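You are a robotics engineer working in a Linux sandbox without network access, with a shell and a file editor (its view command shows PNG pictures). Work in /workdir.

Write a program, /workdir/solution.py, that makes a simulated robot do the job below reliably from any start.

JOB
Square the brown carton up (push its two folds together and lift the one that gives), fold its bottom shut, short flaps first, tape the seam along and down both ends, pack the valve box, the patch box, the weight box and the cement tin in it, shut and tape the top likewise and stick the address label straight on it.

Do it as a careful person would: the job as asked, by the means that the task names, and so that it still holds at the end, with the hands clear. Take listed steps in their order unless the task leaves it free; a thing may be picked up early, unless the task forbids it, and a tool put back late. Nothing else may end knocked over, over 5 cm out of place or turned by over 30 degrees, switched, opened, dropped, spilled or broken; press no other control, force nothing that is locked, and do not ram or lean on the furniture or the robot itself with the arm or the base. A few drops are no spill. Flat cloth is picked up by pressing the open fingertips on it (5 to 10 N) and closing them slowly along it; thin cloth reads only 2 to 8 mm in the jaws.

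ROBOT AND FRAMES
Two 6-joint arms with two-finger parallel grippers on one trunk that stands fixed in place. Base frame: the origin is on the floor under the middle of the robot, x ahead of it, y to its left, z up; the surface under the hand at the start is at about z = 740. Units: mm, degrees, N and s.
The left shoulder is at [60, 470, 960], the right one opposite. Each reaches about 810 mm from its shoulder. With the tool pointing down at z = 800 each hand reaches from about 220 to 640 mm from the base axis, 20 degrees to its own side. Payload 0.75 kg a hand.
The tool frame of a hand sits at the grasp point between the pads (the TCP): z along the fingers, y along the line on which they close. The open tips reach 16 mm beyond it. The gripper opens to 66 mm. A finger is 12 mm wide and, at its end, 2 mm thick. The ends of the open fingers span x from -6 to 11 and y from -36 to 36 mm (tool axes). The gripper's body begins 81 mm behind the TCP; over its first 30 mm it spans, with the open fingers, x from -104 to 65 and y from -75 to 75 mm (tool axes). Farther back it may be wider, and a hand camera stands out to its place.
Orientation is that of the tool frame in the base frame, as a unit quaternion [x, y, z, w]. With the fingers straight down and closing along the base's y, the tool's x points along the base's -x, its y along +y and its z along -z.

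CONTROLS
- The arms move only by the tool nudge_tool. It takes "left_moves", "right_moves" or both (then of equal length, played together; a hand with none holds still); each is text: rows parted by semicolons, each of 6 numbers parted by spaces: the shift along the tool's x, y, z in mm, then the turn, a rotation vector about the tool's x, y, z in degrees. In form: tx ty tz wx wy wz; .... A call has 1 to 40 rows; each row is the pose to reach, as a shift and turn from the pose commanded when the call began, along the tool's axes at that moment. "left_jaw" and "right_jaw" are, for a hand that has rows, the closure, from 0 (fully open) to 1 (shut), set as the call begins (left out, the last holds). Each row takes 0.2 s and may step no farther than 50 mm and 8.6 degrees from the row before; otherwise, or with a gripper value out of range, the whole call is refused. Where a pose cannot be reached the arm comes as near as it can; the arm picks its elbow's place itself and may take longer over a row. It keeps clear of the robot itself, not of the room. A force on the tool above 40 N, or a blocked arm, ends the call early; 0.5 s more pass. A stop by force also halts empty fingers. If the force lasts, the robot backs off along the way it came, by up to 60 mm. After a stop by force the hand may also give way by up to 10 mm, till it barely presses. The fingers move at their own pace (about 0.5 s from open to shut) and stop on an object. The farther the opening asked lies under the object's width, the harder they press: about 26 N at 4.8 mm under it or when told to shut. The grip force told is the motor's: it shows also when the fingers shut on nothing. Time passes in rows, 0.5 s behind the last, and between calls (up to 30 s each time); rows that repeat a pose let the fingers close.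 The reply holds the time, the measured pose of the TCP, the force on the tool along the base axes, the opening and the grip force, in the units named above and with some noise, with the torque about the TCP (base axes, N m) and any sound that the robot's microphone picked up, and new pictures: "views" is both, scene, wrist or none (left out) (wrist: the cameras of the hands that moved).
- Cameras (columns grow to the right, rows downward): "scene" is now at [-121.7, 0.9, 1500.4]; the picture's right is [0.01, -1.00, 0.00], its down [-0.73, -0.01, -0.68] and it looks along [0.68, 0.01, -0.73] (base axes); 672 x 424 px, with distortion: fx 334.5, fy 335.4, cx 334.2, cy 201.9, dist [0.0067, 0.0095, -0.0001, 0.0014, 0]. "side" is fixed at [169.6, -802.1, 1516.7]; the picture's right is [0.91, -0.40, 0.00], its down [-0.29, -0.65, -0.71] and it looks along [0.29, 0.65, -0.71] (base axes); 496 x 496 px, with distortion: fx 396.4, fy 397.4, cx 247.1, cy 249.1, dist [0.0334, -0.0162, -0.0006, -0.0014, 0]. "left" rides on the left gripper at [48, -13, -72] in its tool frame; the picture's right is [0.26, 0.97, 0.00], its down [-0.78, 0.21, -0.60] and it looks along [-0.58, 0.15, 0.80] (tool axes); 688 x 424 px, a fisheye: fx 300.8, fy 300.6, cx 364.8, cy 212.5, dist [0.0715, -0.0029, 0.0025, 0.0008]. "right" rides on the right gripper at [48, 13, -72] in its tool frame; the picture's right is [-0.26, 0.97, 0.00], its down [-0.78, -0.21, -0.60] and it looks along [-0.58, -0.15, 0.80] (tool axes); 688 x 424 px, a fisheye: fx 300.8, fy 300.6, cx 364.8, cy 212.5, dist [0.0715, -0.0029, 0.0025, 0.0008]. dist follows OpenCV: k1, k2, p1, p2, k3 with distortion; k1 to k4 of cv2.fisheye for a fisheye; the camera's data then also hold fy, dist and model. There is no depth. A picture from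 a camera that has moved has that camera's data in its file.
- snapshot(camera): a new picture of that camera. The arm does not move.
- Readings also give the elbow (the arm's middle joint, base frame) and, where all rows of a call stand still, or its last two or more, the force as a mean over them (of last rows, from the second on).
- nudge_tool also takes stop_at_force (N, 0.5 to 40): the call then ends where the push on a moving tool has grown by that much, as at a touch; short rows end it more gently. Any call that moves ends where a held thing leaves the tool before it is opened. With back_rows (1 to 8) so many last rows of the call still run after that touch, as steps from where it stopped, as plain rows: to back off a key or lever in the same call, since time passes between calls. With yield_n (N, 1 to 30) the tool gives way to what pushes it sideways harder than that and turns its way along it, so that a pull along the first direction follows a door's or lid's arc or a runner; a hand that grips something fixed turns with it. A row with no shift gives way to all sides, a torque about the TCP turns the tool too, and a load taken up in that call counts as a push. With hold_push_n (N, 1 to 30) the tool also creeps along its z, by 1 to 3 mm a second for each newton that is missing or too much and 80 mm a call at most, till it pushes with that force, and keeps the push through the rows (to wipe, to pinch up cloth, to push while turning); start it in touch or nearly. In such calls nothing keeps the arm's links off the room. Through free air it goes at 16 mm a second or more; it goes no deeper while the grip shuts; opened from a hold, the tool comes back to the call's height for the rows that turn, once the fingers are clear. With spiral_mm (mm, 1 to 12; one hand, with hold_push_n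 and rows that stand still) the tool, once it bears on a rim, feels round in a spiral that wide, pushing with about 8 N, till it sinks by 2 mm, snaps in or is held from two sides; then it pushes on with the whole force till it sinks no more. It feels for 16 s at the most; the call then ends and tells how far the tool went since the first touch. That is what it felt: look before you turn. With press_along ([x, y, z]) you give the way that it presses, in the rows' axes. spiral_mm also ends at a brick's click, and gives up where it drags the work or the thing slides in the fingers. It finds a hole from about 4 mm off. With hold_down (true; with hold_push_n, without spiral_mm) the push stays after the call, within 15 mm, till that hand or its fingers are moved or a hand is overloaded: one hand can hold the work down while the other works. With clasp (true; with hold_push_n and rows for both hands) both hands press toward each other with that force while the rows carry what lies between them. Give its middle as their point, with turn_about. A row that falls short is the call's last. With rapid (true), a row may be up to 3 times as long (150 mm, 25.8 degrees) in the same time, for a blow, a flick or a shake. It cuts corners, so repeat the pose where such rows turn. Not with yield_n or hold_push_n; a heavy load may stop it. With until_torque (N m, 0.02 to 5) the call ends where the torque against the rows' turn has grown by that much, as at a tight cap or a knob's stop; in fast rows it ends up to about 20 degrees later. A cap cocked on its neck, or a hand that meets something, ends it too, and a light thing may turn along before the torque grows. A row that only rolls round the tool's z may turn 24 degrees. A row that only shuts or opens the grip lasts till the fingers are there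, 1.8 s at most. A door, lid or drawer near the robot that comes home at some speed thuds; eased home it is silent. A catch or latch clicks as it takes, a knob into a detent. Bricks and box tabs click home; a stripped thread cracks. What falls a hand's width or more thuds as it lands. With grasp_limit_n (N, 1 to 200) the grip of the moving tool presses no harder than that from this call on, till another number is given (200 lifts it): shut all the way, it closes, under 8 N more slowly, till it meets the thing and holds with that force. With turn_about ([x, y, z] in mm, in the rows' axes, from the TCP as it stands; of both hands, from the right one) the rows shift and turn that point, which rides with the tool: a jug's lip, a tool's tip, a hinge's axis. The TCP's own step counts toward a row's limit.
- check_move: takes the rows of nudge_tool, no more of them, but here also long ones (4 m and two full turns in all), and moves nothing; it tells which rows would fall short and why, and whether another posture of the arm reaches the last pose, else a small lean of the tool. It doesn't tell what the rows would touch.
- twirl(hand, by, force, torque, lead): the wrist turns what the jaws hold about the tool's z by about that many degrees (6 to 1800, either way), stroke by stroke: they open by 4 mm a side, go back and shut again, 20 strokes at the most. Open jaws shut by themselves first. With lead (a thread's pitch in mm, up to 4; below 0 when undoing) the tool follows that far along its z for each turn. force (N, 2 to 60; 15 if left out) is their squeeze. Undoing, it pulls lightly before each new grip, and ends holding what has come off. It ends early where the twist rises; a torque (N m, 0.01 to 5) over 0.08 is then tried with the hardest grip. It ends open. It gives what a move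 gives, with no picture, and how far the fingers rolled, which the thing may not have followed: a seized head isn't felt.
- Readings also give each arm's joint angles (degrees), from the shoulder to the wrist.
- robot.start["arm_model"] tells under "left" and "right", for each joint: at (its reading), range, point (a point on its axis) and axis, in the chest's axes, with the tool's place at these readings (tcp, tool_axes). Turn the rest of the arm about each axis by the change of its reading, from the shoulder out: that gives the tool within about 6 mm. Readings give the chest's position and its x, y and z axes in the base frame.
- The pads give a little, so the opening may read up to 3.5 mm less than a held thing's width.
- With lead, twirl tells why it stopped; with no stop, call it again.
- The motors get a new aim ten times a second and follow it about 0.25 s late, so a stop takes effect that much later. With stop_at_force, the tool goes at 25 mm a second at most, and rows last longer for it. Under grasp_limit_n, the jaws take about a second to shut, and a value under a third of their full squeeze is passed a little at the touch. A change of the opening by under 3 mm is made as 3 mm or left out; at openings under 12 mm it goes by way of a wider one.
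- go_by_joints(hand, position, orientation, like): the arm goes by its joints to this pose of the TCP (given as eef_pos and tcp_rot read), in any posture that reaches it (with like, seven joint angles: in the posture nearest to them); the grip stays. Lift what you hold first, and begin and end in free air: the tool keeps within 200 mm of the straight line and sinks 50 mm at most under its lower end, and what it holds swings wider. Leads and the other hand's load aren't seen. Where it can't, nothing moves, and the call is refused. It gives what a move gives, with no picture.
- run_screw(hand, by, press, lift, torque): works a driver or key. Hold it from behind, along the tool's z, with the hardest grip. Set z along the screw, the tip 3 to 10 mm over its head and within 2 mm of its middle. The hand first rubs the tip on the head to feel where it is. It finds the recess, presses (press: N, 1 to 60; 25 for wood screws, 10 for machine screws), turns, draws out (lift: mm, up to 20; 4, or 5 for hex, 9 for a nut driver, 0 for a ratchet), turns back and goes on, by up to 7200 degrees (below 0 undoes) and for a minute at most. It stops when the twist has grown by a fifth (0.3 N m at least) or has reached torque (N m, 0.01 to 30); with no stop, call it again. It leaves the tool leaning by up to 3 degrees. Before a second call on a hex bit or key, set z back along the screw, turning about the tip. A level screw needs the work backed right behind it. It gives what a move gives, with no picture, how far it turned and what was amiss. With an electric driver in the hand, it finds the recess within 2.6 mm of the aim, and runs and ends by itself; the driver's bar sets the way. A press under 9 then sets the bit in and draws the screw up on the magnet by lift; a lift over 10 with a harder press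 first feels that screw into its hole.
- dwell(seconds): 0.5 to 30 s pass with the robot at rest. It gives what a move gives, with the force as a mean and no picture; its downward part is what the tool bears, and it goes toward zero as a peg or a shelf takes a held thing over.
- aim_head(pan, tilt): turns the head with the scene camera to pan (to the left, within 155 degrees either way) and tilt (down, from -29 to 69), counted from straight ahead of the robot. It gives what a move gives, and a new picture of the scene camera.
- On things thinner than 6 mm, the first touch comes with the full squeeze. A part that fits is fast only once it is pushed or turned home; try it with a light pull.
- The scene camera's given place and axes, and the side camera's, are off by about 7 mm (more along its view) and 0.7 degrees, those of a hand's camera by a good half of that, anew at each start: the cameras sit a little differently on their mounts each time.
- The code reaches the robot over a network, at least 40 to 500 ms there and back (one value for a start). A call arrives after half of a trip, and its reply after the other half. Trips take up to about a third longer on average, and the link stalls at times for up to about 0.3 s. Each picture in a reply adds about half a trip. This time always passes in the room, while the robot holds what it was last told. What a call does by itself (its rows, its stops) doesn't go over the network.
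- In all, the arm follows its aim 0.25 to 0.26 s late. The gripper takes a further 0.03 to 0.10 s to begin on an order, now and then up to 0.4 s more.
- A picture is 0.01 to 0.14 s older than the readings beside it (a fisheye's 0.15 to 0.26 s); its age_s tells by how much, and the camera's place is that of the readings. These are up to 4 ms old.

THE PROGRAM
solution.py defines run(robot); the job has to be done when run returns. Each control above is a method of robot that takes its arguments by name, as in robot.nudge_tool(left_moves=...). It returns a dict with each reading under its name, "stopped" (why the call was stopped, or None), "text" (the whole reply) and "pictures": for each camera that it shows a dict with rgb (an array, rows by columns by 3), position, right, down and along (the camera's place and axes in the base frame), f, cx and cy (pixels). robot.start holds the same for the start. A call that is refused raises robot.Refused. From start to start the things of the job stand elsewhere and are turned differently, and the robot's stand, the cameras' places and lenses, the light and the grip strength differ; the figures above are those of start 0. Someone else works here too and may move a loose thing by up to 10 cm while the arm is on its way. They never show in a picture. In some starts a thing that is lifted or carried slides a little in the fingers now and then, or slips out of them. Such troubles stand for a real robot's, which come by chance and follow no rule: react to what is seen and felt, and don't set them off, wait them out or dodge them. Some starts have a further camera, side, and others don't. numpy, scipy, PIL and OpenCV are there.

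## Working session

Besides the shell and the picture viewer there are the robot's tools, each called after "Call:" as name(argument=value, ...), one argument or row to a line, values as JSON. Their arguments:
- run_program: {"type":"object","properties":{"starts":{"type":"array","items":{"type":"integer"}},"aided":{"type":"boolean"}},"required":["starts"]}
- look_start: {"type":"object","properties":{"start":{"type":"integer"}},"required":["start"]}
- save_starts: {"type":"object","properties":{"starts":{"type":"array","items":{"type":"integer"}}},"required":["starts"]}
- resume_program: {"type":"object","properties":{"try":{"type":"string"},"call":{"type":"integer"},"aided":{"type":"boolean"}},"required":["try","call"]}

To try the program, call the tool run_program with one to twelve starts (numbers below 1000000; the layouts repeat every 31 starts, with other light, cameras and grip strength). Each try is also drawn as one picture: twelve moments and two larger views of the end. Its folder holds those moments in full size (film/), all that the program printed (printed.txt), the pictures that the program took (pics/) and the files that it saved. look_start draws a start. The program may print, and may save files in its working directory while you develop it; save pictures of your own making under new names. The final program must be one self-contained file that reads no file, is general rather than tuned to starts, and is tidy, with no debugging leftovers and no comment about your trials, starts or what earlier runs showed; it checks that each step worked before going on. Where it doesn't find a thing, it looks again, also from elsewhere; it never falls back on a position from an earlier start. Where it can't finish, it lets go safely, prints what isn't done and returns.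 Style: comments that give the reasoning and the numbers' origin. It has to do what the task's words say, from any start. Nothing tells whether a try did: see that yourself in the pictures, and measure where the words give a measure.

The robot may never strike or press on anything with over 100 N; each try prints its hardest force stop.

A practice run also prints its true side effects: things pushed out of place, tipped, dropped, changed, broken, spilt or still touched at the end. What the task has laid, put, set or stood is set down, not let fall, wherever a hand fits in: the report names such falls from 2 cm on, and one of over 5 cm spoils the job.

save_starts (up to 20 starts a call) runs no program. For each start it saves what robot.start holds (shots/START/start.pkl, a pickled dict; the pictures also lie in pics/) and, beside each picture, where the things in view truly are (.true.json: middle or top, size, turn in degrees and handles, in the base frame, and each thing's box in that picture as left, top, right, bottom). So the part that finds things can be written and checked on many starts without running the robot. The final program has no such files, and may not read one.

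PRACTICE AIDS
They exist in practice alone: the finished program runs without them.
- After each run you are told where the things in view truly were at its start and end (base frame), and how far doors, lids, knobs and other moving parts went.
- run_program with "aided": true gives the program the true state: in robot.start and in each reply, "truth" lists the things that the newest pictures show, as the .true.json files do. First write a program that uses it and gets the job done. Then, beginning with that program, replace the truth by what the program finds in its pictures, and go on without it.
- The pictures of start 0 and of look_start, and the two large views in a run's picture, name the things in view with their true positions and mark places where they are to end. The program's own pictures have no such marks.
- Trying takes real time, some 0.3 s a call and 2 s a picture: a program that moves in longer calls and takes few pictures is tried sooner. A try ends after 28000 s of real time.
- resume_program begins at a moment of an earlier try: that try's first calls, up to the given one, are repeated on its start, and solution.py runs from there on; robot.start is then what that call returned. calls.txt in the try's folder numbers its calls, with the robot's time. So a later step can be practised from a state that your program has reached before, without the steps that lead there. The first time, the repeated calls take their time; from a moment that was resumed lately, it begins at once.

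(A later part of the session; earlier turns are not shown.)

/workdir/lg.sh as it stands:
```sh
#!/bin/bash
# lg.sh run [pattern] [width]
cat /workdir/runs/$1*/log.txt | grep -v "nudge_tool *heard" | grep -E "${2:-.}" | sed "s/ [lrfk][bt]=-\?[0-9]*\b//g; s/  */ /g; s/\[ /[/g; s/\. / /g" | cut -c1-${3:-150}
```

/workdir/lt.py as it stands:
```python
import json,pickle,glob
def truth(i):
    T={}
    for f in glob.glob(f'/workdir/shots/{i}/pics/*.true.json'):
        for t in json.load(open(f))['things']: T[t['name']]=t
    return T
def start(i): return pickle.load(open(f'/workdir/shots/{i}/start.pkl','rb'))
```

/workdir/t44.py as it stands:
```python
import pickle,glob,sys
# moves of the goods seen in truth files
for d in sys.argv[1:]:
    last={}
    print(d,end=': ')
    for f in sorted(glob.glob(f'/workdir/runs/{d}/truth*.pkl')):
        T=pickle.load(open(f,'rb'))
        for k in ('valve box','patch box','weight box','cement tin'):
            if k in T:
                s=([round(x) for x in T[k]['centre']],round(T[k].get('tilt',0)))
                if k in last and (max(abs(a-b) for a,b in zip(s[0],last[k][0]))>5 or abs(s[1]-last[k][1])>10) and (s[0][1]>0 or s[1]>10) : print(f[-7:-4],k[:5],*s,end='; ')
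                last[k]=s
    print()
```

```bash
cd /workdir && sed -n 270,300p src/g_job.py; ./lg.sh 119_start51 | awk '/STEP 10|pack the valve|done 9|turned/{f=1} f' | tail -40
```

```text
        # Enough for the heaviest good, and gentle on the boxes.
        bot.grip({L: 0}, 7, grasp_limit_n=15)
        rep("gripped", [L])  # dev
        if not good.size[1] - 12 < arm.width < good.opening - 3:
            raise Trouble(f"the {name} isn't in the jaws")
        arm.carry(placed(inv(grasp), good_balls(good)))
        self.carried = good, grasp, bend
        bot.move({L: path[3]}, mm=16)
        return goal

    def release(self):
        self.bot.arm[L].load = None
        self.bot.grip({L: self.carried[0].opening})
        self.carried = None

    def set_down(self, there):
        bot, (_, grasp, bend) = self.bot, self.carried
        tool = there.frame @ grasp
        bot.travel(L, [shifted(tool, 80 * Z), tool], bend)
        bot.move({L: shifted(tool, 15 * Z)}, mm=16)
        bot.settle(L)
        bot.move({L: shifted(tool, -3 * Z)}, mm=6)
        rep("put", [L])  # dev
        self.release()
        bot.move({L: taking(tool)[1::-1]}, mm=20)
        self.note_good(there)

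    def make_room(self):
        if self.again and self.sweep is None:
            self.look_round()
        self.plan()
#395 standing [409.8 -180.5 37.9 -0.6 0.6 0.4 0 2.6] 0.58 K [412.3 -181.4 792 ] yaw 38.7 l_z 0.00 h_z 1.00 th 90
#395 PRINT again: no way to take the patch box [('pack', 2509), ('take', 1804)]
#397 seam hold [516.7 518.7 537.6]
#403 standing [410.1 -180.8 38 -0.5 0.2 0.8 0.4 2.6] 0.58 K [412.3 -181.4 792 ] yaw 38.7 l_z 0.00 h_z 1.00 th 90
#409 give -3 3.7 [-9.2 17.7 5.1] [23.9 -1.7 -8.9]
#410 give -5 8.3 [-12.1 20.8 5.8] [25.9 -3.7 -8.5]
#412 carried K [342.9 -58.9 792.4] yaw 17.4 l_z -0.00 h_z 1.00 th 90
#412 l at [303.1 75 823.5] err [-0.9 3.9 -4.2] [0.7 0.6 0.2] F [-9.1 13.3 7.1] w 0.0
#412 r at [389.2 -187.2 823.2] err [2.9 -4.9 -2.3] [-0.5 -0.6 -0.5] F [13 -3.2 -8.9] w 66.0
#417 standing [337.8 -57 17.2 -0 2.3 -1.5 -1.8 3.8] 0.56 no carton in truth
#420 standing [337.5 -56.9 17.2 -0 2.5 -1.9 -2 4 ] 0.56 no carton in truth
#426 give -3 4.4 [-8.3 12.5 5.8] [7 -3 0.1]
#427 give -5 7.0 [-9 16.7 6 ] [4.4 -6.3 -0.3]
#428 give -7 11.1 [-9.9 18.8 6.9] [5.9 -8.5 0.8]
#430 carried K [406 -185.5 792.4] yaw 38.4 l_z 0.00 h_z 1.00 th 90
#430 l at [311.2 -79.8 824.6] err [-4 1.1 -3.1] [0.5 0.3 -0.3] F [-6.4 17 6.4] w 0.0
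#430 r at [489 -290.3 826.4] err [3.4 -6.3 0.9] [-0.8 -0.2 -0.7] F [-17 -5.5 6.1] w 66.0
#435 standing [404.1 -184.5 38.7 -0 0.5 0.4 1.2 2.4] 0.58 K [406.3 -185.6 792 ] yaw 38.8 l_z 0.00 h_z 1.00 th 90
#435 PRINT again: no way to take the patch box [('pack', 2509), ('take', 1804)]
#437 seam hold [527.6 513.6 535.6]
#443 standing [404.3 -184.4 39 -0.3 0.4 0.5 1.9 -1.3] 0.58 K [406.3 -185.6 792 ] yaw 38.8 l_z 0.00 h_z 1.00 th 90
#449 give -3 4.4 [-9.3 18.3 5.6] [23.9 -1.4 -8.4]
#450 give -5 7.6 [-10.4 20.1 5.7] [24.3 -3.5 -8.5]
#451 give -7 11.7 [-13.3 22.8 7.7] [25.8 -4.7 -7.7]
#453 carried K [336.4 -61 792.4] yaw 17.8 l_z 0.00 h_z 1.00 th 90
#453 l at [302.6 74.6 822.1] err [-1.5 3.8 -5.7] [0.7 0.8 0.1] F [-8.2 10.3 4.3] w 0.0
#453 r at [390.2 -187 823.9] err [4 -5 -1.6] [-0.6 -0.5 -0.4] F [13.4 -2 -9.7] w 66.0
#458 standing [332.2 -58.7 17.4 0.3 2.1 -1.5 -1.1 3.1] 0.58 no carton in truth
#461 standing [332.5 -58.7 17.4 0.3 2 -1.4 -0.9 2.9] 0.57 no carton in truth
#467 give -3 4.2 [-7.4 14.7 5.6] [7.7 -3.8 -2.6]
#468 give -5 7.7 [-8.3 17.9 6.1] [8.3 -6.5 -2.3]
#469 give -7 11.7 [-10.2 22.1 6.6] [8.9 -8.9 -1.4]
#471 carried K [419.5 -175.5 792.3] yaw 38.3 l_z -0.00 h_z 1.00 th 89
#471 l at [311.2 -80.7 824.6] err [-3.8 0 -3.1] [0.2 0.6 -0.2] F [-7.7 18.3 6.5] w 0.0
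#471 r at [490 -291.1 826.7] err [4.3 -6.9 1.2] [-0.8 -0.3 -0.8] F [-15.8 -6 5.1] w 66.0
#476 standing [417 -174.4 39.1 0.3 0.9 0.4 1.9 2.3] 0.60 K [419.3 -175.4 792 ] yaw 38.7 l_z 0.00 h_z 1.00 th 90
#476 PRINT again: no way to take the patch box [('pack', 2509), ('take', 1804)]
#476 FAILED 11 pack the patch box Trouble('no way to take the patch box') [('attempt', 1610), ('pack', 2509), ('take', 1804)]
#478 seam hold [516.1 508.3 535.5]
#483 gun [611.1 -661.5 769 ] -24 1.0
```

```bash
cd /workdir && cat src/d_things.py | sed -n 1,130p
```

```text
# ---------------------------------------------------------------- the things
# Sizes were measured on the things themselves. The carton's walls are 240 x 170 inside and 3.5 thick.

HALF_LONG, HALF_SHORT, FLAP = 122.0, 87.0, 85.0     # to the middle of the card
SHORT_DROP = 4.0                                    # the short flaps are hinged this much nearer the middle
ON_FLAPS, ON_BOTTOM = 187.0, 103.0                  # height of the upper long hinges, upside down and upright
FLAT_LONG, FLAT_HALF = 411.0, 136.0


def outline_of(panel):
    return [(panel[k], panel[(k + 1) % 4]) for k in range(4)]


def flat_model(x):
    """The flat carton. x: the middle of its left fold and its yaw; the carton lies toward that frame's -y."""
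    frame = level(*x[:3], TABLE + 9)
    top = np.array([(-FLAT_HALF, 0, -3), (FLAT_HALF, 0, -3), (FLAT_HALF, -FLAT_LONG, 2), (-FLAT_HALF, -FLAT_LONG, 2)])
    slots = [((s * 52, -170, 3), (s * FLAT_HALF, -170, 3)) for s in (1, -1)]
    return at(frame, np.array(outline_of(top) + slots)), at(frame, top[None])


def tube(frame, depth, skew, flaps):
    """Lines and panels of the opened carton. The frame is in the middle of one opening, with y along the seam and
    z out of the carton. flaps: how far the flaps at +y, -y, +x and -x are folded in; skew: degrees off square."""
    wide = (HALF_SHORT + 1) * vec(cos(skew), sin(skew), 0)
    long = (HALF_LONG + 1) * Y
    lines, panels = [], []
    for out, along, drop, angle in zip((long, -long, wide, -wide), (wide, wide, long, long), (SHORT_DROP, SHORT_DROP, 0, 0), flaps):
        inward = -unit(out - along * (out @ along) / (along @ along))
        hinge, foot, side = out - drop * Z, out - (depth - drop * (depth > 150)) * Z, along - 3 * unit(along)
        tip = hinge + FLAP * (Z * cos(angle) + inward * sin(angle))
        panels += [(foot - along, foot + along, hinge + along, hinge - along), (hinge - side, hinge + side, tip + side, tip - side)]
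        lines += [(foot - along, foot + along)] + outline_of(panels[-1])
    lines += [(i * long + j * wide - depth * Z, i * long + j * wide) for i in (1, -1) for j in (1, -1)]
    return at(frame, np.array(lines)), at(frame, np.array(panels))


def standing_model(height):
    """x: place and yaw, skew, and the four upper flaps."""
    return lambda x: tube(level(*x[:3], TABLE + height), height, x[3], x[4:])


def shut_model(top):
    """x: shift and turn from top, and lift."""
    return lambda x: tube(top @ level(*x), top[2, 3] - TABLE, 0, (90, 90, 90, 90))


def lying_frame(x):
    """The frame of the opening that faces the robot, for a carton on its side. x: place, yaw and skew."""
    return level(*x[:3], TABLE + 2 + HALF_SHORT * cos(x[3])) @ pose(-51 * X, rot(Y, -90))


def half_turned_model(x):
    """The taped carton on its side, its opening away from the robot. x: place and yaw of its walls' middle."""
    return tube(level(*x, TABLE + HALF_SHORT + 2) @ pose(51 * X, rot(Y, 90)), ON_BOTTOM, 0, (0, 0, 0, 0))


def lying_model(x):
    return tube(lying_frame(x), ON_FLAPS, x[3], (0, 0, 0, 0))


# The goods: length, width and height, and the colour that each is known by.
VALVE, PATCH, WEIGHT, TIN = "valve box", "patch box", "weight box", "cement tin"
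SIZES = {VALVE: (85, 48, 42), PATCH: (80, 52, 32), WEIGHT: (70, 45, 34), TIN: (50, 50, 52)}
COLOUR = {VALVE: "green", PATCH: "red", WEIGHT: "blue", TIN: "yellow"}
# The tape gun lies on its side. Its frame is on the roller, x toward the nose and y toward the roll.
GUN_MIDDLE = TABLE + 29
GUN_CENTRE = vec(-141, 47, 0)
HANDLE = block((-295, -168), (22, 44), (-17, 17))
HUB = ring(-105, 59, 37, [25], 20)
# The label lies on the feeder, x toward its heading; the peel bar sticks out beside its free end.
FEEDER_TOP = TABLE + 75
LABEL_HALF = vec(57, 38)
LABEL_SHEET = block((-57, 57), (-38, 38), [0])
LABEL_WHITE = np.vstack([LABEL_SHEET, block((-32, -24), (-50, 50), [0])])


class Good:
    """One of the goods as it lies: its length, width and height, and its frame on the bench, with x along its length."""

    def __init__(self, name, size, frame=None):
        self.name, self.size, self.frame = name, size, frame
        a, b, h = size
        self.round = name == TIN and size == SIZES[TIN]
        if name == TIN:
            self.corners = ring(0, 0, a / 2, (0, h), 20) if self.round else ring(0, h / 2, h / 2, (-a / 2, a / 2), 20)[:, (2, 0, 1)]
        else:
            self.corners = block((-a / 2, a / 2), (-b / 2, b / 2), (0, h))
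        # The jaws open no wider than need be: some goods stand only 3 cm from their neighbours.
        self.opening = b + 13.0

    def moved(self, frame):
        return Good(self.name, self.size, frame)


def fit_patches(view, outlines, corners, floor, fits_here, yaws):
    """Fits a shape, whose frame is at the height floor, to each patch. Returns (mean miss, frame), best first."""
    found = []
    for outline in outlines:
        middle = view.at_height(outline, floor + corners[:, 2].mean()).mean(0)
        if fits_here(middle) and view.holds(outline, 1).all():
            guesses = [(*(middle - rot(Z, yaw) @ corners.mean(0))[:2], yaw) for yaw in yaws]
            x, miss = fit_outline(view, outline, lambda x: at(level(*x, floor), corners), guesses, vec(99, 99, 60))
            found.append((miss, level(*x, floor)))
    return sorted(found, key=lambda f: f[0])


def find_good(view, name, fits_here):
    """(mean miss, good) for each patch of its colour and each face that it may lie on, best first.

    Where some print is missed, a wrong face fits better by up to 1.1 mm in a hand's picture and 2 mm in the head's."""
    a, b, h = SIZES[name]
    # The tin's white ends reach 50 mm from its yellow side. Lying, they mirror the bench, and 8 mm of it don't show.
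    outlines = [outline for reach in ((32, 60) if name == TIN else (32,))
                for outline in blobs(view, COLOUR[name], reach * view.f[0] / (view.eye[2] - TABLE - h))]
    sizes = [(a, b, h)] + ([(h - 8, a - 1, b - 1)] if name == TIN else [(a, h, b), (b, h, a)])
    return sorted(((miss, good.moved(frame)) for good in (Good(name, size) for size in sizes)
                   for miss, frame in fit_patches(view, outlines, good.corners, TABLE, fits_here, (0,) if good.round else (0, 60, 120))),
                  key=lambda f: f[0] + (f[1].size != SIZES[name]) * (1.3 if view.fisheye else 2.2))


def find_gun(view):
    """The gun's frame from its red handle and its red hub, or None."""
    outlines = blobs(view, "red")
    handles, hubs = (fit_patches(view, outlines, shape - shape.mean(0) * (1, 1, 0), GUN_MIDDLE, lambda p: p[1] < -150, yaws)
                     for shape, yaws in ((HANDLE, (-50, 0, 50)), (HUB, (0,))))
    apart = (HUB.mean(0) - HANDLE.mean(0)) * (1, 1, 0)
    pairs = [(a + b + abs(norm(hub[:3, 3] - handle[:3, 3]) - norm(apart)), handle[:3, 3], hub[:3, 3])
```

```bash
cd /workdir && ./lg.sh 119_start51 "patch|lowered|put|gripped|again|STEP|done" 190 | tail -28; ls runs/119_start51/s3[5-9]*.png; python3 t44.py 119_start51
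```

```text
#51 patch box (80, 52, 32) [329.3 96.2] 171 ('err', array([-5.7, -0.8]), 0, 0)
#56 gripped l at [328.9 96.5 765 ] err [1.6 -0 -0.6] [-0 0 0.8] F [-5.3 9.6 3.4] w 50.7
#61 put l at [568.2 241 762.9] err [0.2 1 0.2] [0.1 0.2 0.4] F [-14.3 8.3 5.4] w 50.7
#63 patch box (80, 52, 32) [570 240.] 180 ('err', array([235., 143.]), 9, 0)
#71 gripped l at [432.9 81.3 784.7] err [2.5 -0.2 1 ] [-0.1 -0.1 0.2] F [11.4 -12.3 0.7] w 49.3
#76 put l at [374.3 196 783.6] err [0.3 0.8 2.9] [0 -0.1 -0.2] F [-1.2 0.5 12.4] w 49.3
#78 === done 2 make room cpu 4 t 142.5
#135 === done 3 square the carton up cpu 2 t None
#150 === done 4 stand it up cpu 3 t None
#161 === done 5 fold the bottom's short flaps cpu 1 t None
#201 === done 6 fold the bottom's long flaps cpu 1 t 424.4
#267 === done 7 tape the bottom cpu 7 t 550.9
#291 === done 8 put the gun back and check the bottom's tape cpu 2 t None
#326 === done 9 turn the carton over cpu 2 t None
#339 gripped l at [462.1 227.7 770 ] err [-0.8 1.3 -2.6] [-0 0.5 0 ] F [-7.2 4.4 4.6] w 46.9
#343 lowered 0 lag -0.5 [1.8 -3.8 3.9]
#345 put l at [399.4 -95.4 787.1] err [1.5 1.7 -0.3] [0.1 -0 0.3] F [-8.3 15.9 7.3] w 46.9
#349 === done 10 pack the valve box cpu 1 t None
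#355 patch box (80, 52, 32) [567.5 241.3] -180 ('err', array([-7.5, 0.3]), 0, 0)
#360 gripped l at [566.8 240.9 764.6] err [1.3 -0.4 -1 ] [-0 -0.3 -0.1] F [4.5 -0.6 5.7] w 50.7
#364 lowered 0 lag 1.0 [3.7 -5.5 4.4]
#366 put l at [315.6 -31.3 793 ] err [1.1 0.7 3.7] [-0 -0.1 0.1] F [4.1 -5.2 11.3] w 50.7
#370 patch box (80, 32, 52) [417.8 -538.4] 157 ('err', array([104.8, -512.4]), 54, 0)
#370 PRINT again: the patch box isn't in the carton [('pack', 2530)]
#395 PRINT again: no way to take the patch box [('pack', 2509), ('take', 1804)]
#435 PRINT again: no way to take the patch box [('pack', 2509), ('take', 1804)]
#476 PRINT again: no way to take the patch box [('pack', 2509), ('take', 1804)]
#476 FAILED 11 pack the patch box Trouble('no way to take the patch box') [('attempt', 1610), ('pack', 2509), ('take', 1804)]
runs/119_start51/s352_scene.png
runs/119_start51/s355_left.png
runs/119_start51/s370_scene.png
runs/119_start51/s376_scene.png
runs/119_start51/s379_scene.png
runs/119_start51/s390_scene.png
runs/119_start51/s395_scene.png
119_start51: 066 patch [575, 241, 756] 0; 081 cemen [378, 196, 766] 0; 
```

View /workdir/runs/119_start51/s370_scene.png

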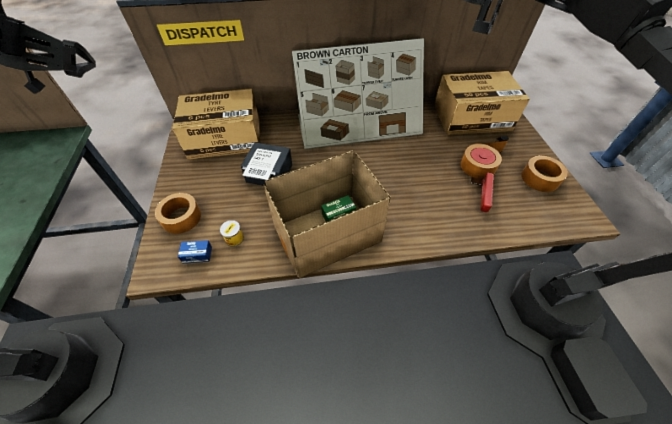

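```bash
cd /workdir && ./lg.sh 119_start61 "." 200 | awk '/done 16/{f=1} f' | grep -v "seam hold" | head -70; cat t0.py t21.py
```

```text
#556 === done 16 fold the top's long flaps cpu 1 t 1078.8
#558 standing [412.2 -178.7 38.8 -1 87.4 91.2 95.5 88.6] 0.65 K [412.7 -177 792.3] yaw 38.7 l_z 0.00 h_z 1.00 th 89
#562 far end [-0.8 2 0.6 -1.7] 0.40
#565 gun [625.3 -503.2 769 ] 20 1.0
#571 nudge_tool stopped in row 7 (right hand): the held thing left the tool; the commanded pose is now the [1.2, -1.8, 1.9] [-2.5, 1.0, 1.1]
#571 PRINT again: the right hand has lost what it held [('lay_tape', 2364), ('take_gun', 2236), ('move', 760)]
#576 gun [619 -508.2 769 ] 19 1.0
#582 standing [412.4 -178 38.5 0.1 86.4 90.9 83.4 65.2] 0.65 K [413.1 -176.9 792 ] yaw 38.5 l_z -0.00 h_z 1.00 th 89
#586 standing [412.6 -178 38.6 0.2 86.8 90 83.5 58.4] 0.66 K [413.1 -176.9 792 ] yaw 38.5 l_z -0.00 h_z 1.00 th 89
#593 pinch l at [359.6 -75.2 850.1] err [1.3 0.4 -0.4] [0.6 -0.2 -0.2] F [-3.4 7.4 5.2] w 0.0
#595 55 K [429.3 -200.3 792.3] yaw 38.0 l_z 0.00 h_z 1.00 th 89
#595 l at [367.7 -67.7 878.8] err [0.4 0.7 -2.1] [0.4 0.3 -0.2] F [4.4 -9.5 -11.1] w 0.0
#595 r at [415.9 -176.9 978.7] err [1.6 -0.2 -0 ] [-0.2 -0.1 0.5] F [-5 -4.8 -0.7] w 65.5
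#599 80 K [429.3 -200.3 792.3] yaw 38.0 l_z 0.00 h_z 1.00 th 89
#599 l at [358.9 -75.3 855 ] err [0.2 -0.1 0.5] [0.1 0 0.3] F [-4.2 9.8 7.9] w 0.0
#602 near K [444.6 -182.9 792.3] yaw 28.7 l_z 0.00 h_z 1.00 th 89
#602 l at [358.4 -76.4 854.6] err [-0.3 -1.3 0.2] [-0.1 -0.2 0.2] F [-2 5.1 5.5] w 0.0
#602 r at [377.9 -132.7 873.5] err [1.5 1 6.4] [0.6 -0.3 -0.2] F [-9.2 -8.2 8.7] w 64.8
#605 over K [438.9 -186 792.2] yaw 32.1 l_z 0.00 h_z 1.00 th 89
#605 r at [406.7 -246.3 918.1] err [1.7 -1.1 0.6] [-0.1 -0.2 0.2] F [-11.7 -7.2 -1.8] w 65.9
#609 hand over K [452.5 -179.3 792.2] yaw 36.7 l_z 0.00 h_z 1.00 th 89
#609 l at [360.8 -70.9 867.2] err [-1.6 1.4 -2.6] [0.4 0.2 -0.2] F [4.4 -8.6 -9.3] w 22.0
#609 r at [441.4 -218.4 882.2] err [1.8 -0.8 4.1] [-0 -0.4 -0.3] F [-12.3 -8.7 5.9] w 65.2
#612 shut K [458.5 -174.8 792.2] yaw 38.8 l_z -0.00 h_z 1.00 th 89
#612 r at [444.1 -215.7 865.2] err [1.8 -0.3 16.5] [0.6 -1 0.1] F [0.1 -4.2 29.8] w 62.6
#618 nudge_tool stopped in row 12 (left hand): the force on the tool passed its limit at 40 N (the reading [-1.8, 3.3, 2.4] [-1.0, 0.0, 4.8]
#618 PRINT again: a move was stopped in row 12 (left hand): the force on the tool passed its limit at 40 N (the readings are from after the stop); the commanded pose is now the measured one [('lay_tap
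#623 gun [618.6 -507.5 769 ] 19 1.0
#628 standing [463.2 -179.9 38.1 1 86.5 90.6 81.1 55.4] 0.65 K [463.1 -179 792 ] yaw 37.8 l_z -0.00 h_z 1.00 th 89
#631 standing [463.1 -179.9 38.1 1.4 88 90.3 81.3 55.5] 0.65 K [463.1 -179 792 ] yaw 37.8 l_z -0.00 h_z 1.00 th 89
#640 give -3 7.8 [-11.2 18.8 4.8] [26.4 -3.4 -9.3]
#641 give -5 10.4 [-10.8 17.8 5.3] [26.8 -4.4 -7.7]
#643 carried K [477.4 -133.6 792.3] yaw 10.6 l_z -0.00 h_z 1.00 th 89
#643 l at [313.4 -80.3 828.2] err [-0.7 -0.6 0.4] [-0.1 -0 -0.2] F [-3 11.8 5.5] w 0.0
#643 r at [487.1 -288.9 825.3] err [0.4 -3.6 -0.2] [-0.5 -0.3 -0.1] F [-17.5 -3.7 5 ] w 65.5
#648 standing [437.4 -142.9 23.1 -7.7 80.8 83.7 80.4 56.9] 0.30 K [477.4 -133.7 792 ] yaw 11.0 l_z 0.00 h_z 1.00 th 90
#649 standing [478.8 -139.7 10.7 -4.7 81.1 91 72.8 50.4] 0.67 K [477.4 -133.7 792 ] yaw 11.0 l_z 0.00 h_z 1.00 th 90
#655 give -3 6.2 [-13.8 15.9 4.9] [16.2 -3.8 -9.6]
#656 give -5 10.0 [-13.3 15.8 5 ] [16.1 -5.3 -8.8]
#658 carried K [478.3 -133.5 792.3] yaw 9.5 l_z 0.00 h_z 1.00 th 89
#658 l at [313.3 -80.8 828.6] err [-1 -1 0.9] [-0.3 0.1 -0.2] F [-3.3 11.7 5.4] w 0.0
#658 r at [488.1 -289 827.6] err [1.6 -3.9 2.1] [-0.8 -0.4 -0.2] F [-18.4 -4.8 4.9] w 65.5
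#663 standing [440 -180.5 24.2 1.2 82.4 90.8 89.3 55.2] 0.22 K [478.3 -133.5 792 ] yaw 10.1 l_z 0.00 h_z 1.00 th 90
#664 standing [478.6 -133 9.8 -0.2 85.6 90.7 88.2 49.2] 0.66 K [478.3 -133.5 792 ] yaw 10.1 l_z 0.00 h_z 1.00 th 90
#670 give -3 5.7 [-11.9 13.4 5.2] [15.6 -4.1 -8.8]
#671 give -5 10.1 [-10.9 15.8 6 ] [15.9 -4.5 -8.5]
#673 carried K [474.5 -134.6 792.3] yaw 17.4 l_z -0.00 h_z 1.00 th 89
#673 l at [312.8 -80.9 829.1] err [-1.4 -1.1 1.4] [-0.1 0.2 -0 ] F [-4.1 11.4 5.2] w 0.0
#673 r at [488.2 -288.9 826.8] err [1.7 -3.7 1.3] [-0.6 -0.3 -0.1] F [-18.2 -3.3 4.8] w 65.9
#678 standing [442.8 -145.3 25.4 -6.4 79 87.4 86.6 55.3] 0.33 K [474.2 -134.5 792 ] yaw 18.1 l_z 0.00 h_z 1.00 th 90
#679 standing [475.4 -135.8 17.6 -0.2 86.4 92.3 73.9 48.2] 0.65 K [474.2 -134.5 792 ] yaw 18.1 l_z 0.00 h_z 1.00 th 90
#685 give -3 6.0 [-10.8 16 6.6] [18.8 -1.7 -9.4]
#686 give -5 9.6 [-12.9 18 5.9] [17.3 -4 -8.5]
#688 carried K [476 -133.9 792.3] yaw 14.1 l_z -0.00 h_z 1.00 th 89
#688 l at [313.5 -80.3 828.2] err [-0.9 -0.3 0.4] [-0.2 0.3 0 ] F [-3.5 10.5 6 ] w 0.0
#688 r at [488.1 -288.6 825.2] err [1.7 -3.7 -0.3] [-0.5 -0.2 -0.2] F [-17.7 -4.2 4.7] w 65.9
#693 standing [424.4 -153.3 19.9 0.5 82.1 92.2 72.8 60.6] 0.28 K [475.9 -134 792 ] yaw 14.5 l_z 0.00 h_z 1.00 th 90
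#694 standing [476.7 -134.6 14.6 0.6 85.5 91.2 91.5 51.6] 0.62 K [475.9 -134 792 ] yaw 14.5 l_z 0.00 h_z 1.00 th 90
#700 give -3 6.4 [-12.2 14 5.9] [16.8 -2.8 -9 ]
#701 give -5 9.3 [-12.4 16.6 5 ] [18.2 -4.5 -8.9]
#703 carried K [474.3 -133.9 792.3] yaw 17.7 l_z -0.00 h_z 1.00 th 89
#703 l at [312.3 -79.4 828.2] err [-2.1 0.6 0.5] [0.2 0.2 -0.1] F [-3.4 11.6 5.6] w 0.0
#703 r at [488.4 -288.6 826 ] err [2 -3.7 0.5] [-0.4 -0.4 -0.1] F [-19.1 -3.7 6.2] w 65.9
#705 PRINT again: the carton won't slide to its place [('lay_tape', 2362), ('hold_for_taping', 2350), ('see_flaps', 2047)]
#711 gun [618.9 -507.9 769 ] 19 1.0
#716 standing [474.5 -134.7 17.7 0 84.7 86.6 44 54.8] 0.67 K [474.5 -134 792 ] yaw 18.1 l_z 0.00 h_z 1.00 th 90
#719 standing [474.7 -134.6 17.9 -0.1 84.7 87.1 44.1 48.3] 0.66 K [474.5 -134 792 ] yaw 18.1 l_z 0.00 h_z 1.00 th 90
#725 give -3 5.8 [-10.9 15 5.5] [20 -3.2 -9.1]
#726 give -5 10.1 [-12.7 16.3 5.5] [19.2 -3.2 -9.6]
#728 carried K [482.5 -132.5 792.2] yaw 9.0 l_z -0.00 h_z 1.00 th 89
import json,glob,pickle,os,sys,time
exec(compile(''.join(open(f).read() for f in sorted(glob.glob('/workdir/src/*.py'))),'src','exec'))
from lt import truth
np.set_printoptions(precision=1,suppress=True,linewidth=200)
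def load(f,cast=True):
    f=f[:-4] if f.endswith('.png') else f
    d=json.load(open(f+'.json')); d['rgb']=cv2.imread(f+'.png')[:,:,::-1].copy(); v=View(d)
    if cast: v.tone-=colour_cast([v])
    return v
def draw(v,lines,panels=(),im=None,col=(0,255,255),s=1):
    im=cv2.resize(v.rgb[:,:,::-1],None,fx=s,fy=s,interpolation=cv2.INTER_CUBIC) if im is None else im
    p,_=dots(np.array(lines),dot_counts(np.array(lines),7)); p=p[unhidden(v.eye,p,panels)]
    for u in (v.pixel(p)+0.5)*s:
        if 0<=u[0]<im.shape[1] and 0<=u[1]<im.shape[0]: im[int(u[1]),int(u[0])]=col
    return im
def save(ims,name='a',cols=None):
    cols=cols or len(ims); ims=list(ims)
    h=max(i.shape[0] for i in ims); w=max(i.shape[1] for i in ims)
    ims=[cv2.copyMakeBorder(i,0,h-i.shape[0],0,w-i.shape[1],0) for i in ims]
    while len(ims)%cols: ims.append(np.zeros((h,w,3),np.uint8))
    cv2.imwrite(f'/workdir/v/{name}.png',np.vstack([np.hstack(ims[k:k+cols]) for k in range(0,len(ims),cols)]))
def crop(v,im,c,w=130,h=80,s=1):
    u=(v.pixel(np.array(c,float))*s).astype(int); w*=s; h*=s
    return cv2.copyMakeBorder(im,h,h,w,w,0)[max(0,u[1]):u[1]+2*h,max(0,u[0]):u[0]+2*w]
def survey(d):
    vs,casts,T=pickle.load(open(f'/workdir/runs/{d}/survey.pkl','rb')); out=[]
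    names=[L,R]*2+['scene']+[L,R]*6+['scene']*9
    for w,name in zip(vs,names):
        v=View.__new__(View); vars(v).update(w); r,g,b=np.moveaxis(np.log(v.rgb.astype(np.float32)+4),2,0)
        v.tone=np.dstack([r-g,g-b,(r+g+b)/3])-casts[name]; v.name=name; out.append(v)
    A={}
    for f in sorted(glob.glob(f'/workdir/runs/{d}/truth*.pkl')): A.update(pickle.load(open(f,'rb')))
    return out,A
def shot(d,n):
    f=glob.glob(f'/workdir/runs/{d}*/s{n:03d}_*.pkl')[0]; w,cast,arms=pickle.load(open(f,'rb'))
    v=View.__new__(View); vars(v).update(w); v.rgb=cv2.imread(f[:-3]+'png')[:,:,::-1].copy()
    r,g,b=np.moveaxis(np.log(v.rgb.astype(np.float32)+4),2,0); v.tone=np.dstack([r-g,g-b,(r+g+b)/3])-cast; v.arms=arms
    t=os.path.dirname(f)+f'/truth{n:03d}.pkl'; v.T=pickle.load(open(t,'rb')) if os.path.exists(t) else {}
    return v
exec(open('t0.py').read())
tail=open('devtail.py').read()
exec(tail[tail.index('def thaw'):tail.index('def truth_carton')])
def job(d,k):
    first,n,zero,state=pickle.load(open(glob.glob(f'runs/{d}*/stage{k:02d}.pkl')[0],'rb')); ZERO.update(zero); return thaw(state)
def log(*a): pass
```

```bash
cd /workdir && ./lg.sh 119_start61 "." 200 | awk '/done 16/{f=1} f' | head -16; ./lg.sh 119_start61 "seam hold" | head -12;  sed -n 95,240p src/e_room.py
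```

```text
#556 === done 16 fold the top's long flaps cpu 1 t 1078.8
#557 seam hold [-2.4 6.1 7.6]
#558 standing [412.2 -178.7 38.8 -1 87.4 91.2 95.5 88.6] 0.65 K [412.7 -177 792.3] yaw 38.7 l_z 0.00 h_z 1.00 th 89
#558 seam hold [-1.7 7.7 7.6]
#562 far end [-0.8 2 0.6 -1.7] 0.40
#565 gun [625.3 -503.2 769 ] 20 1.0
#571 nudge_tool stopped in row 7 (right hand): the held thing left the tool; the commanded pose is now the [1.2, -1.8, 1.9] [-2.5, 1.0, 1.1]
#571 PRINT again: the right hand has lost what it held [('lay_tape', 2364), ('take_gun', 2236), ('move', 760)]
#573 seam hold [-6.9 -4.7 12.8]
#576 gun [619 -508.2 769 ] 19 1.0
#577 seam hold [-7.1 -5.2 14.9]
#577 seam hold [-7.1 -5.2 14.9]
#582 standing [412.4 -178 38.5 0.1 86.4 90.9 83.4 65.2] 0.65 K [413.1 -176.9 792 ] yaw 38.5 l_z -0.00 h_z 1.00 th 89
#586 standing [412.6 -178 38.6 0.2 86.8 90 83.5 58.4] 0.66 K [413.1 -176.9 792 ] yaw 38.5 l_z -0.00 h_z 1.00 th 89
#593 pinch l at [359.6 -75.2 850.1] err [1.3 0.4 -0.4] [0.6 -0.2 -0.2] F [-3.4 7.4 5.2] w 0.0
#595 55 K [429.3 -200.3 792.3] yaw 38.0 l_z 0.00 h_z 1.00 th 89
#242 seam hold [-1 10.2 7.1]
#243 seam hold [-0.8 10.1 7.2]
#244 seam hold [-0.1 13.3 7.2]
#308 seam hold [66.5 76.4 58.9]
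#447 seam hold [190.1 87.6 6.2]
#556 seam hold [-2.4 6.5 6.8]
#557 seam hold [-2.4 6.1 7.6]
#558 seam hold [-1.7 7.7 7.6]
#573 seam hold [-6.9 -4.7 12.8]
#577 seam hold [-7.1 -5.2 14.9]
#577 seam hold [-7.1 -5.2 14.9]
#619 seam hold [2 9.5 23.5]
        self.solids["spares"] = []
        for contour in cv2.findContours(taken, cv2.RETR_EXTERNAL, cv2.CHAIN_APPROX_NONE)[0]:
            if cv2.contourArea(contour) > 80:
                points = np.column_stack([xs[contour[:, 0, 1]], ys[contour[:, 0, 0]], np.full(len(contour), TABLE)])
                middle, radius = cv2.minEnclosingCircle(np.float32(points[:, :2]))
                # A patch includes the bench that the thing hides; a spare roll of tape is taken at its real size.
                x, miss = fit_outline(view, view.pixel(points), lambda x: ring(*x, 54, (TABLE, TABLE + 48)), [middle], 99)
                if miss < 9:
                    middle, radius = x, 57
                self.solids["spares"].append(Solid(level(*middle, 0), (-radius, -radius, 0), (radius, radius, 50), radius))


def aside(q, bend):
    """The wrist 1300 mm up and near the shoulder: there the hand clears the open carton however it is turned."""
    return np.r_[10, -15, 95, q[3], math.copysign(bend, q[4]), q[5]]


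def detours(hand, q):
    """Postures to pass through on the way to or from q: lifted, drawn in, and aside with the wrist bent either way."""
    lifted = [ik(hand, shifted(fk(hand, q), (-back, 0, up)), q) for back, up in ((0, 70), (0, 160), (60, 160), (100, 260))]
    drawn_in = [np.r_[q[0], shoulder, 95, aside(q, bend)[3:]] for shoulder in (-15, -35) for bend in (q[4], 90)]
    found = lifted + drawn_in + [q - vec(0, 20, 0, 0, 0, 0), aside(q, q[4]), aside(q, 25)]
    found = [p for p in found if p is not None and p[4] * q[4] > 0 and slack_of_joints(hand, p) > 0 and p[2] >= min(BENT, q[2])]
    return found + [aside(q, 25) * (1, 1, 1, 1, -1, 1)]


class Mover(Bot):
    """The robot in its room: it finds ways that touch nothing."""

    def __init__(self, robot):
        super().__init__(robot)
        self.room = Room()

    def room_for(self, hand, q):
        """How near the arm comes to each thing, the other arm and the bench included."""
        balls = arm_balls(self.arm[hand], q)
        other = self.arm[R if hand == L else L]
        others = arm_balls(other, other.q)
        apart = np.linalg.norm(balls[:, None, :3] - others[:, :3], axis=2) - balls[:, 3:] - others[:, 3]
        things = [self.room.clearance(balls, only=[name]) for name in self.room.solids]
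        return vec(*things, apart.min(), np.min(balls[:, 2] - balls[:, 3]) - TABLE)

    def over_stand(self, hand, tool):
        """Whether the hand clears the stand at that pose, also by the controller's own reckoning and margin."""
        arm = self.arm[hand]
        q = ik(hand, tool, arm.q)
        return q is not None and all(self.room.clearance(hand_balls(hand, [t], arm.width), only=("stand",)) > margin
                                     for t, margin in ((tool, 10), (fk(hand, q - ZERO[hand] - softness(hand, q)[0]), 36)))

    def route(self, hand, start, goal):
        """The shortest chain of postures that leaves 25 mm of room, or else as much as can be had. A thing that is
        close at one of its ends may be nearly as close near that end."""
        stops = [start, goal] + detours(hand, start) + detours(hand, goal)
        far = np.abs(np.array(stops)[:, None] - stops).max(2)
        at_ends = [self.room_for(hand, q) - 3 for q in (start, goal)]

        @functools.cache
        def room(i, j):
            a, b = stops[i], stops[j]
            # The controller picks the way on which the wrist bends over; it is only sure where no other joint moves.
            if a[4] * b[4] < 0 and np.delete(a - b, 4).any():
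                return -999
            leg = np.linspace(a, b, 2 + int(far[i, j] // 4))
            rooms = np.array([self.room_for(hand, q) for q in leg])
            excused = np.minimum(*(at_ends[k] + 0.2 * np.abs(leg - stops[k]).max(1, keepdims=True) for k in (0, 1)))
            return rooms[rooms < excused].min(initial=999)

        for wanted in (25, 12, 5, np.min(at_ends)):
            if wanted < 5: log("tight route", hand, round(wanted))  # dev
            queue, reached = [(0, 0, [0])], set()
            while queue:
                _, length, way = heapq.heappop(queue)
                last = way[-1]
                if last not in reached and (last == 0 or room(way[-2], last) >= wanted):
                    if last == 1:
                        return [stops[k] for k in way]
                    reached.add(last)
                    for k in set(range(len(stops))) - reached:
                        heapq.heappush(queue, (length + far[last, k] + far[k, 1], length + far[last, k] + 10, way + [k]))
        raise Trouble(f"no free way for the {hand} arm")

    def go(self, hand, goal):
        """To the joint angles goal."""
        arm = self.arm[hand]
        if arm.adrift:
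            self.jump(hand, arm.q)
        route = self.route(hand, arm.aimed_joints(), goal)
        poses = []
        for a, b in zip(route, route[1:]):
            if a[4] * b[4] > 0:
                poses += joint_line(hand, a, b)
            else:
                self.send({hand: poses})
                self.jump(hand, b)
                poses = []
        self.send({hand: poses})

    def travel(self, hand, path, bend=None):
        """To the first of the poses, in a posture that carries through all of them."""
        now = self.arm[hand].q
        options = [(slack, q) for slack, q in ways(hand, path, bend) if slack > -2]
        if not options:
            raise Trouble(f"the {hand} arm can't reach {path[0][:3, 3].round()}")
        self.go(hand, max(options, key=lambda o: min(o[0], 10) - 0.01 * np.abs(o[1] - now).sum())[1])

    def clear_off(self, *hands):
        """High up and out of the head camera's view of the bench."""
        for hand in hands:
            self.go(hand, aside(self.arm[hand].aimed_joints(), 45))

    def back_off(self, hand):
        """Out of touch after trouble, as far as the arm reaches. A level hand may be round a flap, and first draws
        back; any other goes straight up, as it would drag the carton otherwise."""
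        arm = self.arm[hand]
        if arm.load is None and arm.jaw == 0:
            self.grip({hand: min(OPEN, arm.width + 20)})
        for way in [-35 * arm.aim[:3, 2]] * bool(arm.aim[2, 2] > -0.5) + [max(0, 1060 - arm.aim[2, 3]) * Z]:
            poses = between(arm.aim, shifted(arm.aim, way), 12)
            while poses and (ease(hand, poses, arm.q[4]) < -1 or ik(hand, poses[-1], arm.q)[2] < min(BENT, arm.q[2])
                             or self.room.clearance(hand_balls(hand, poses[-1:]), only=("stand",)) < 0):
                poses.pop()
            if poses:
                self.send({hand: poses})

    def look_from(self, hand, eyes, spot):
        """The hand's picture of a spot, from the first of the eyes that there are reach and room for, or None."""
        def margin(tool):
            return min(ease(hand, [tool]), self.room.clearance(hand_balls(hand, [tool])) - 10)

        for eye in eyes:
            tool = max((eye_at(hand, eye, spot, (cos(roll), sin(roll), 0)) for roll in range(0, 360, 30)), key=margin)
            if margin(tool) > 5:
                self.travel(hand, [tool])
                self.grip({hand: OPEN}, 3)
                return self.see(hand)
        return None

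    def views(self, hand, spots):
        """The head's picture; then, for as long as more are asked for, the hand's from over each spot (x, y)."""
        self.clear_off(hand)
        yield self.see()
        for spot in (vec(*spot, TABLE) for spot in spots):
            home = unit((SHOULDER[hand] - spot) * (1, 1, 0))
            view = self.look_from(hand, [spot + 340 * Z + off * home for off in (20, 70, 120, 170, 220)], spot)
            if view is not None:
                yield view
```

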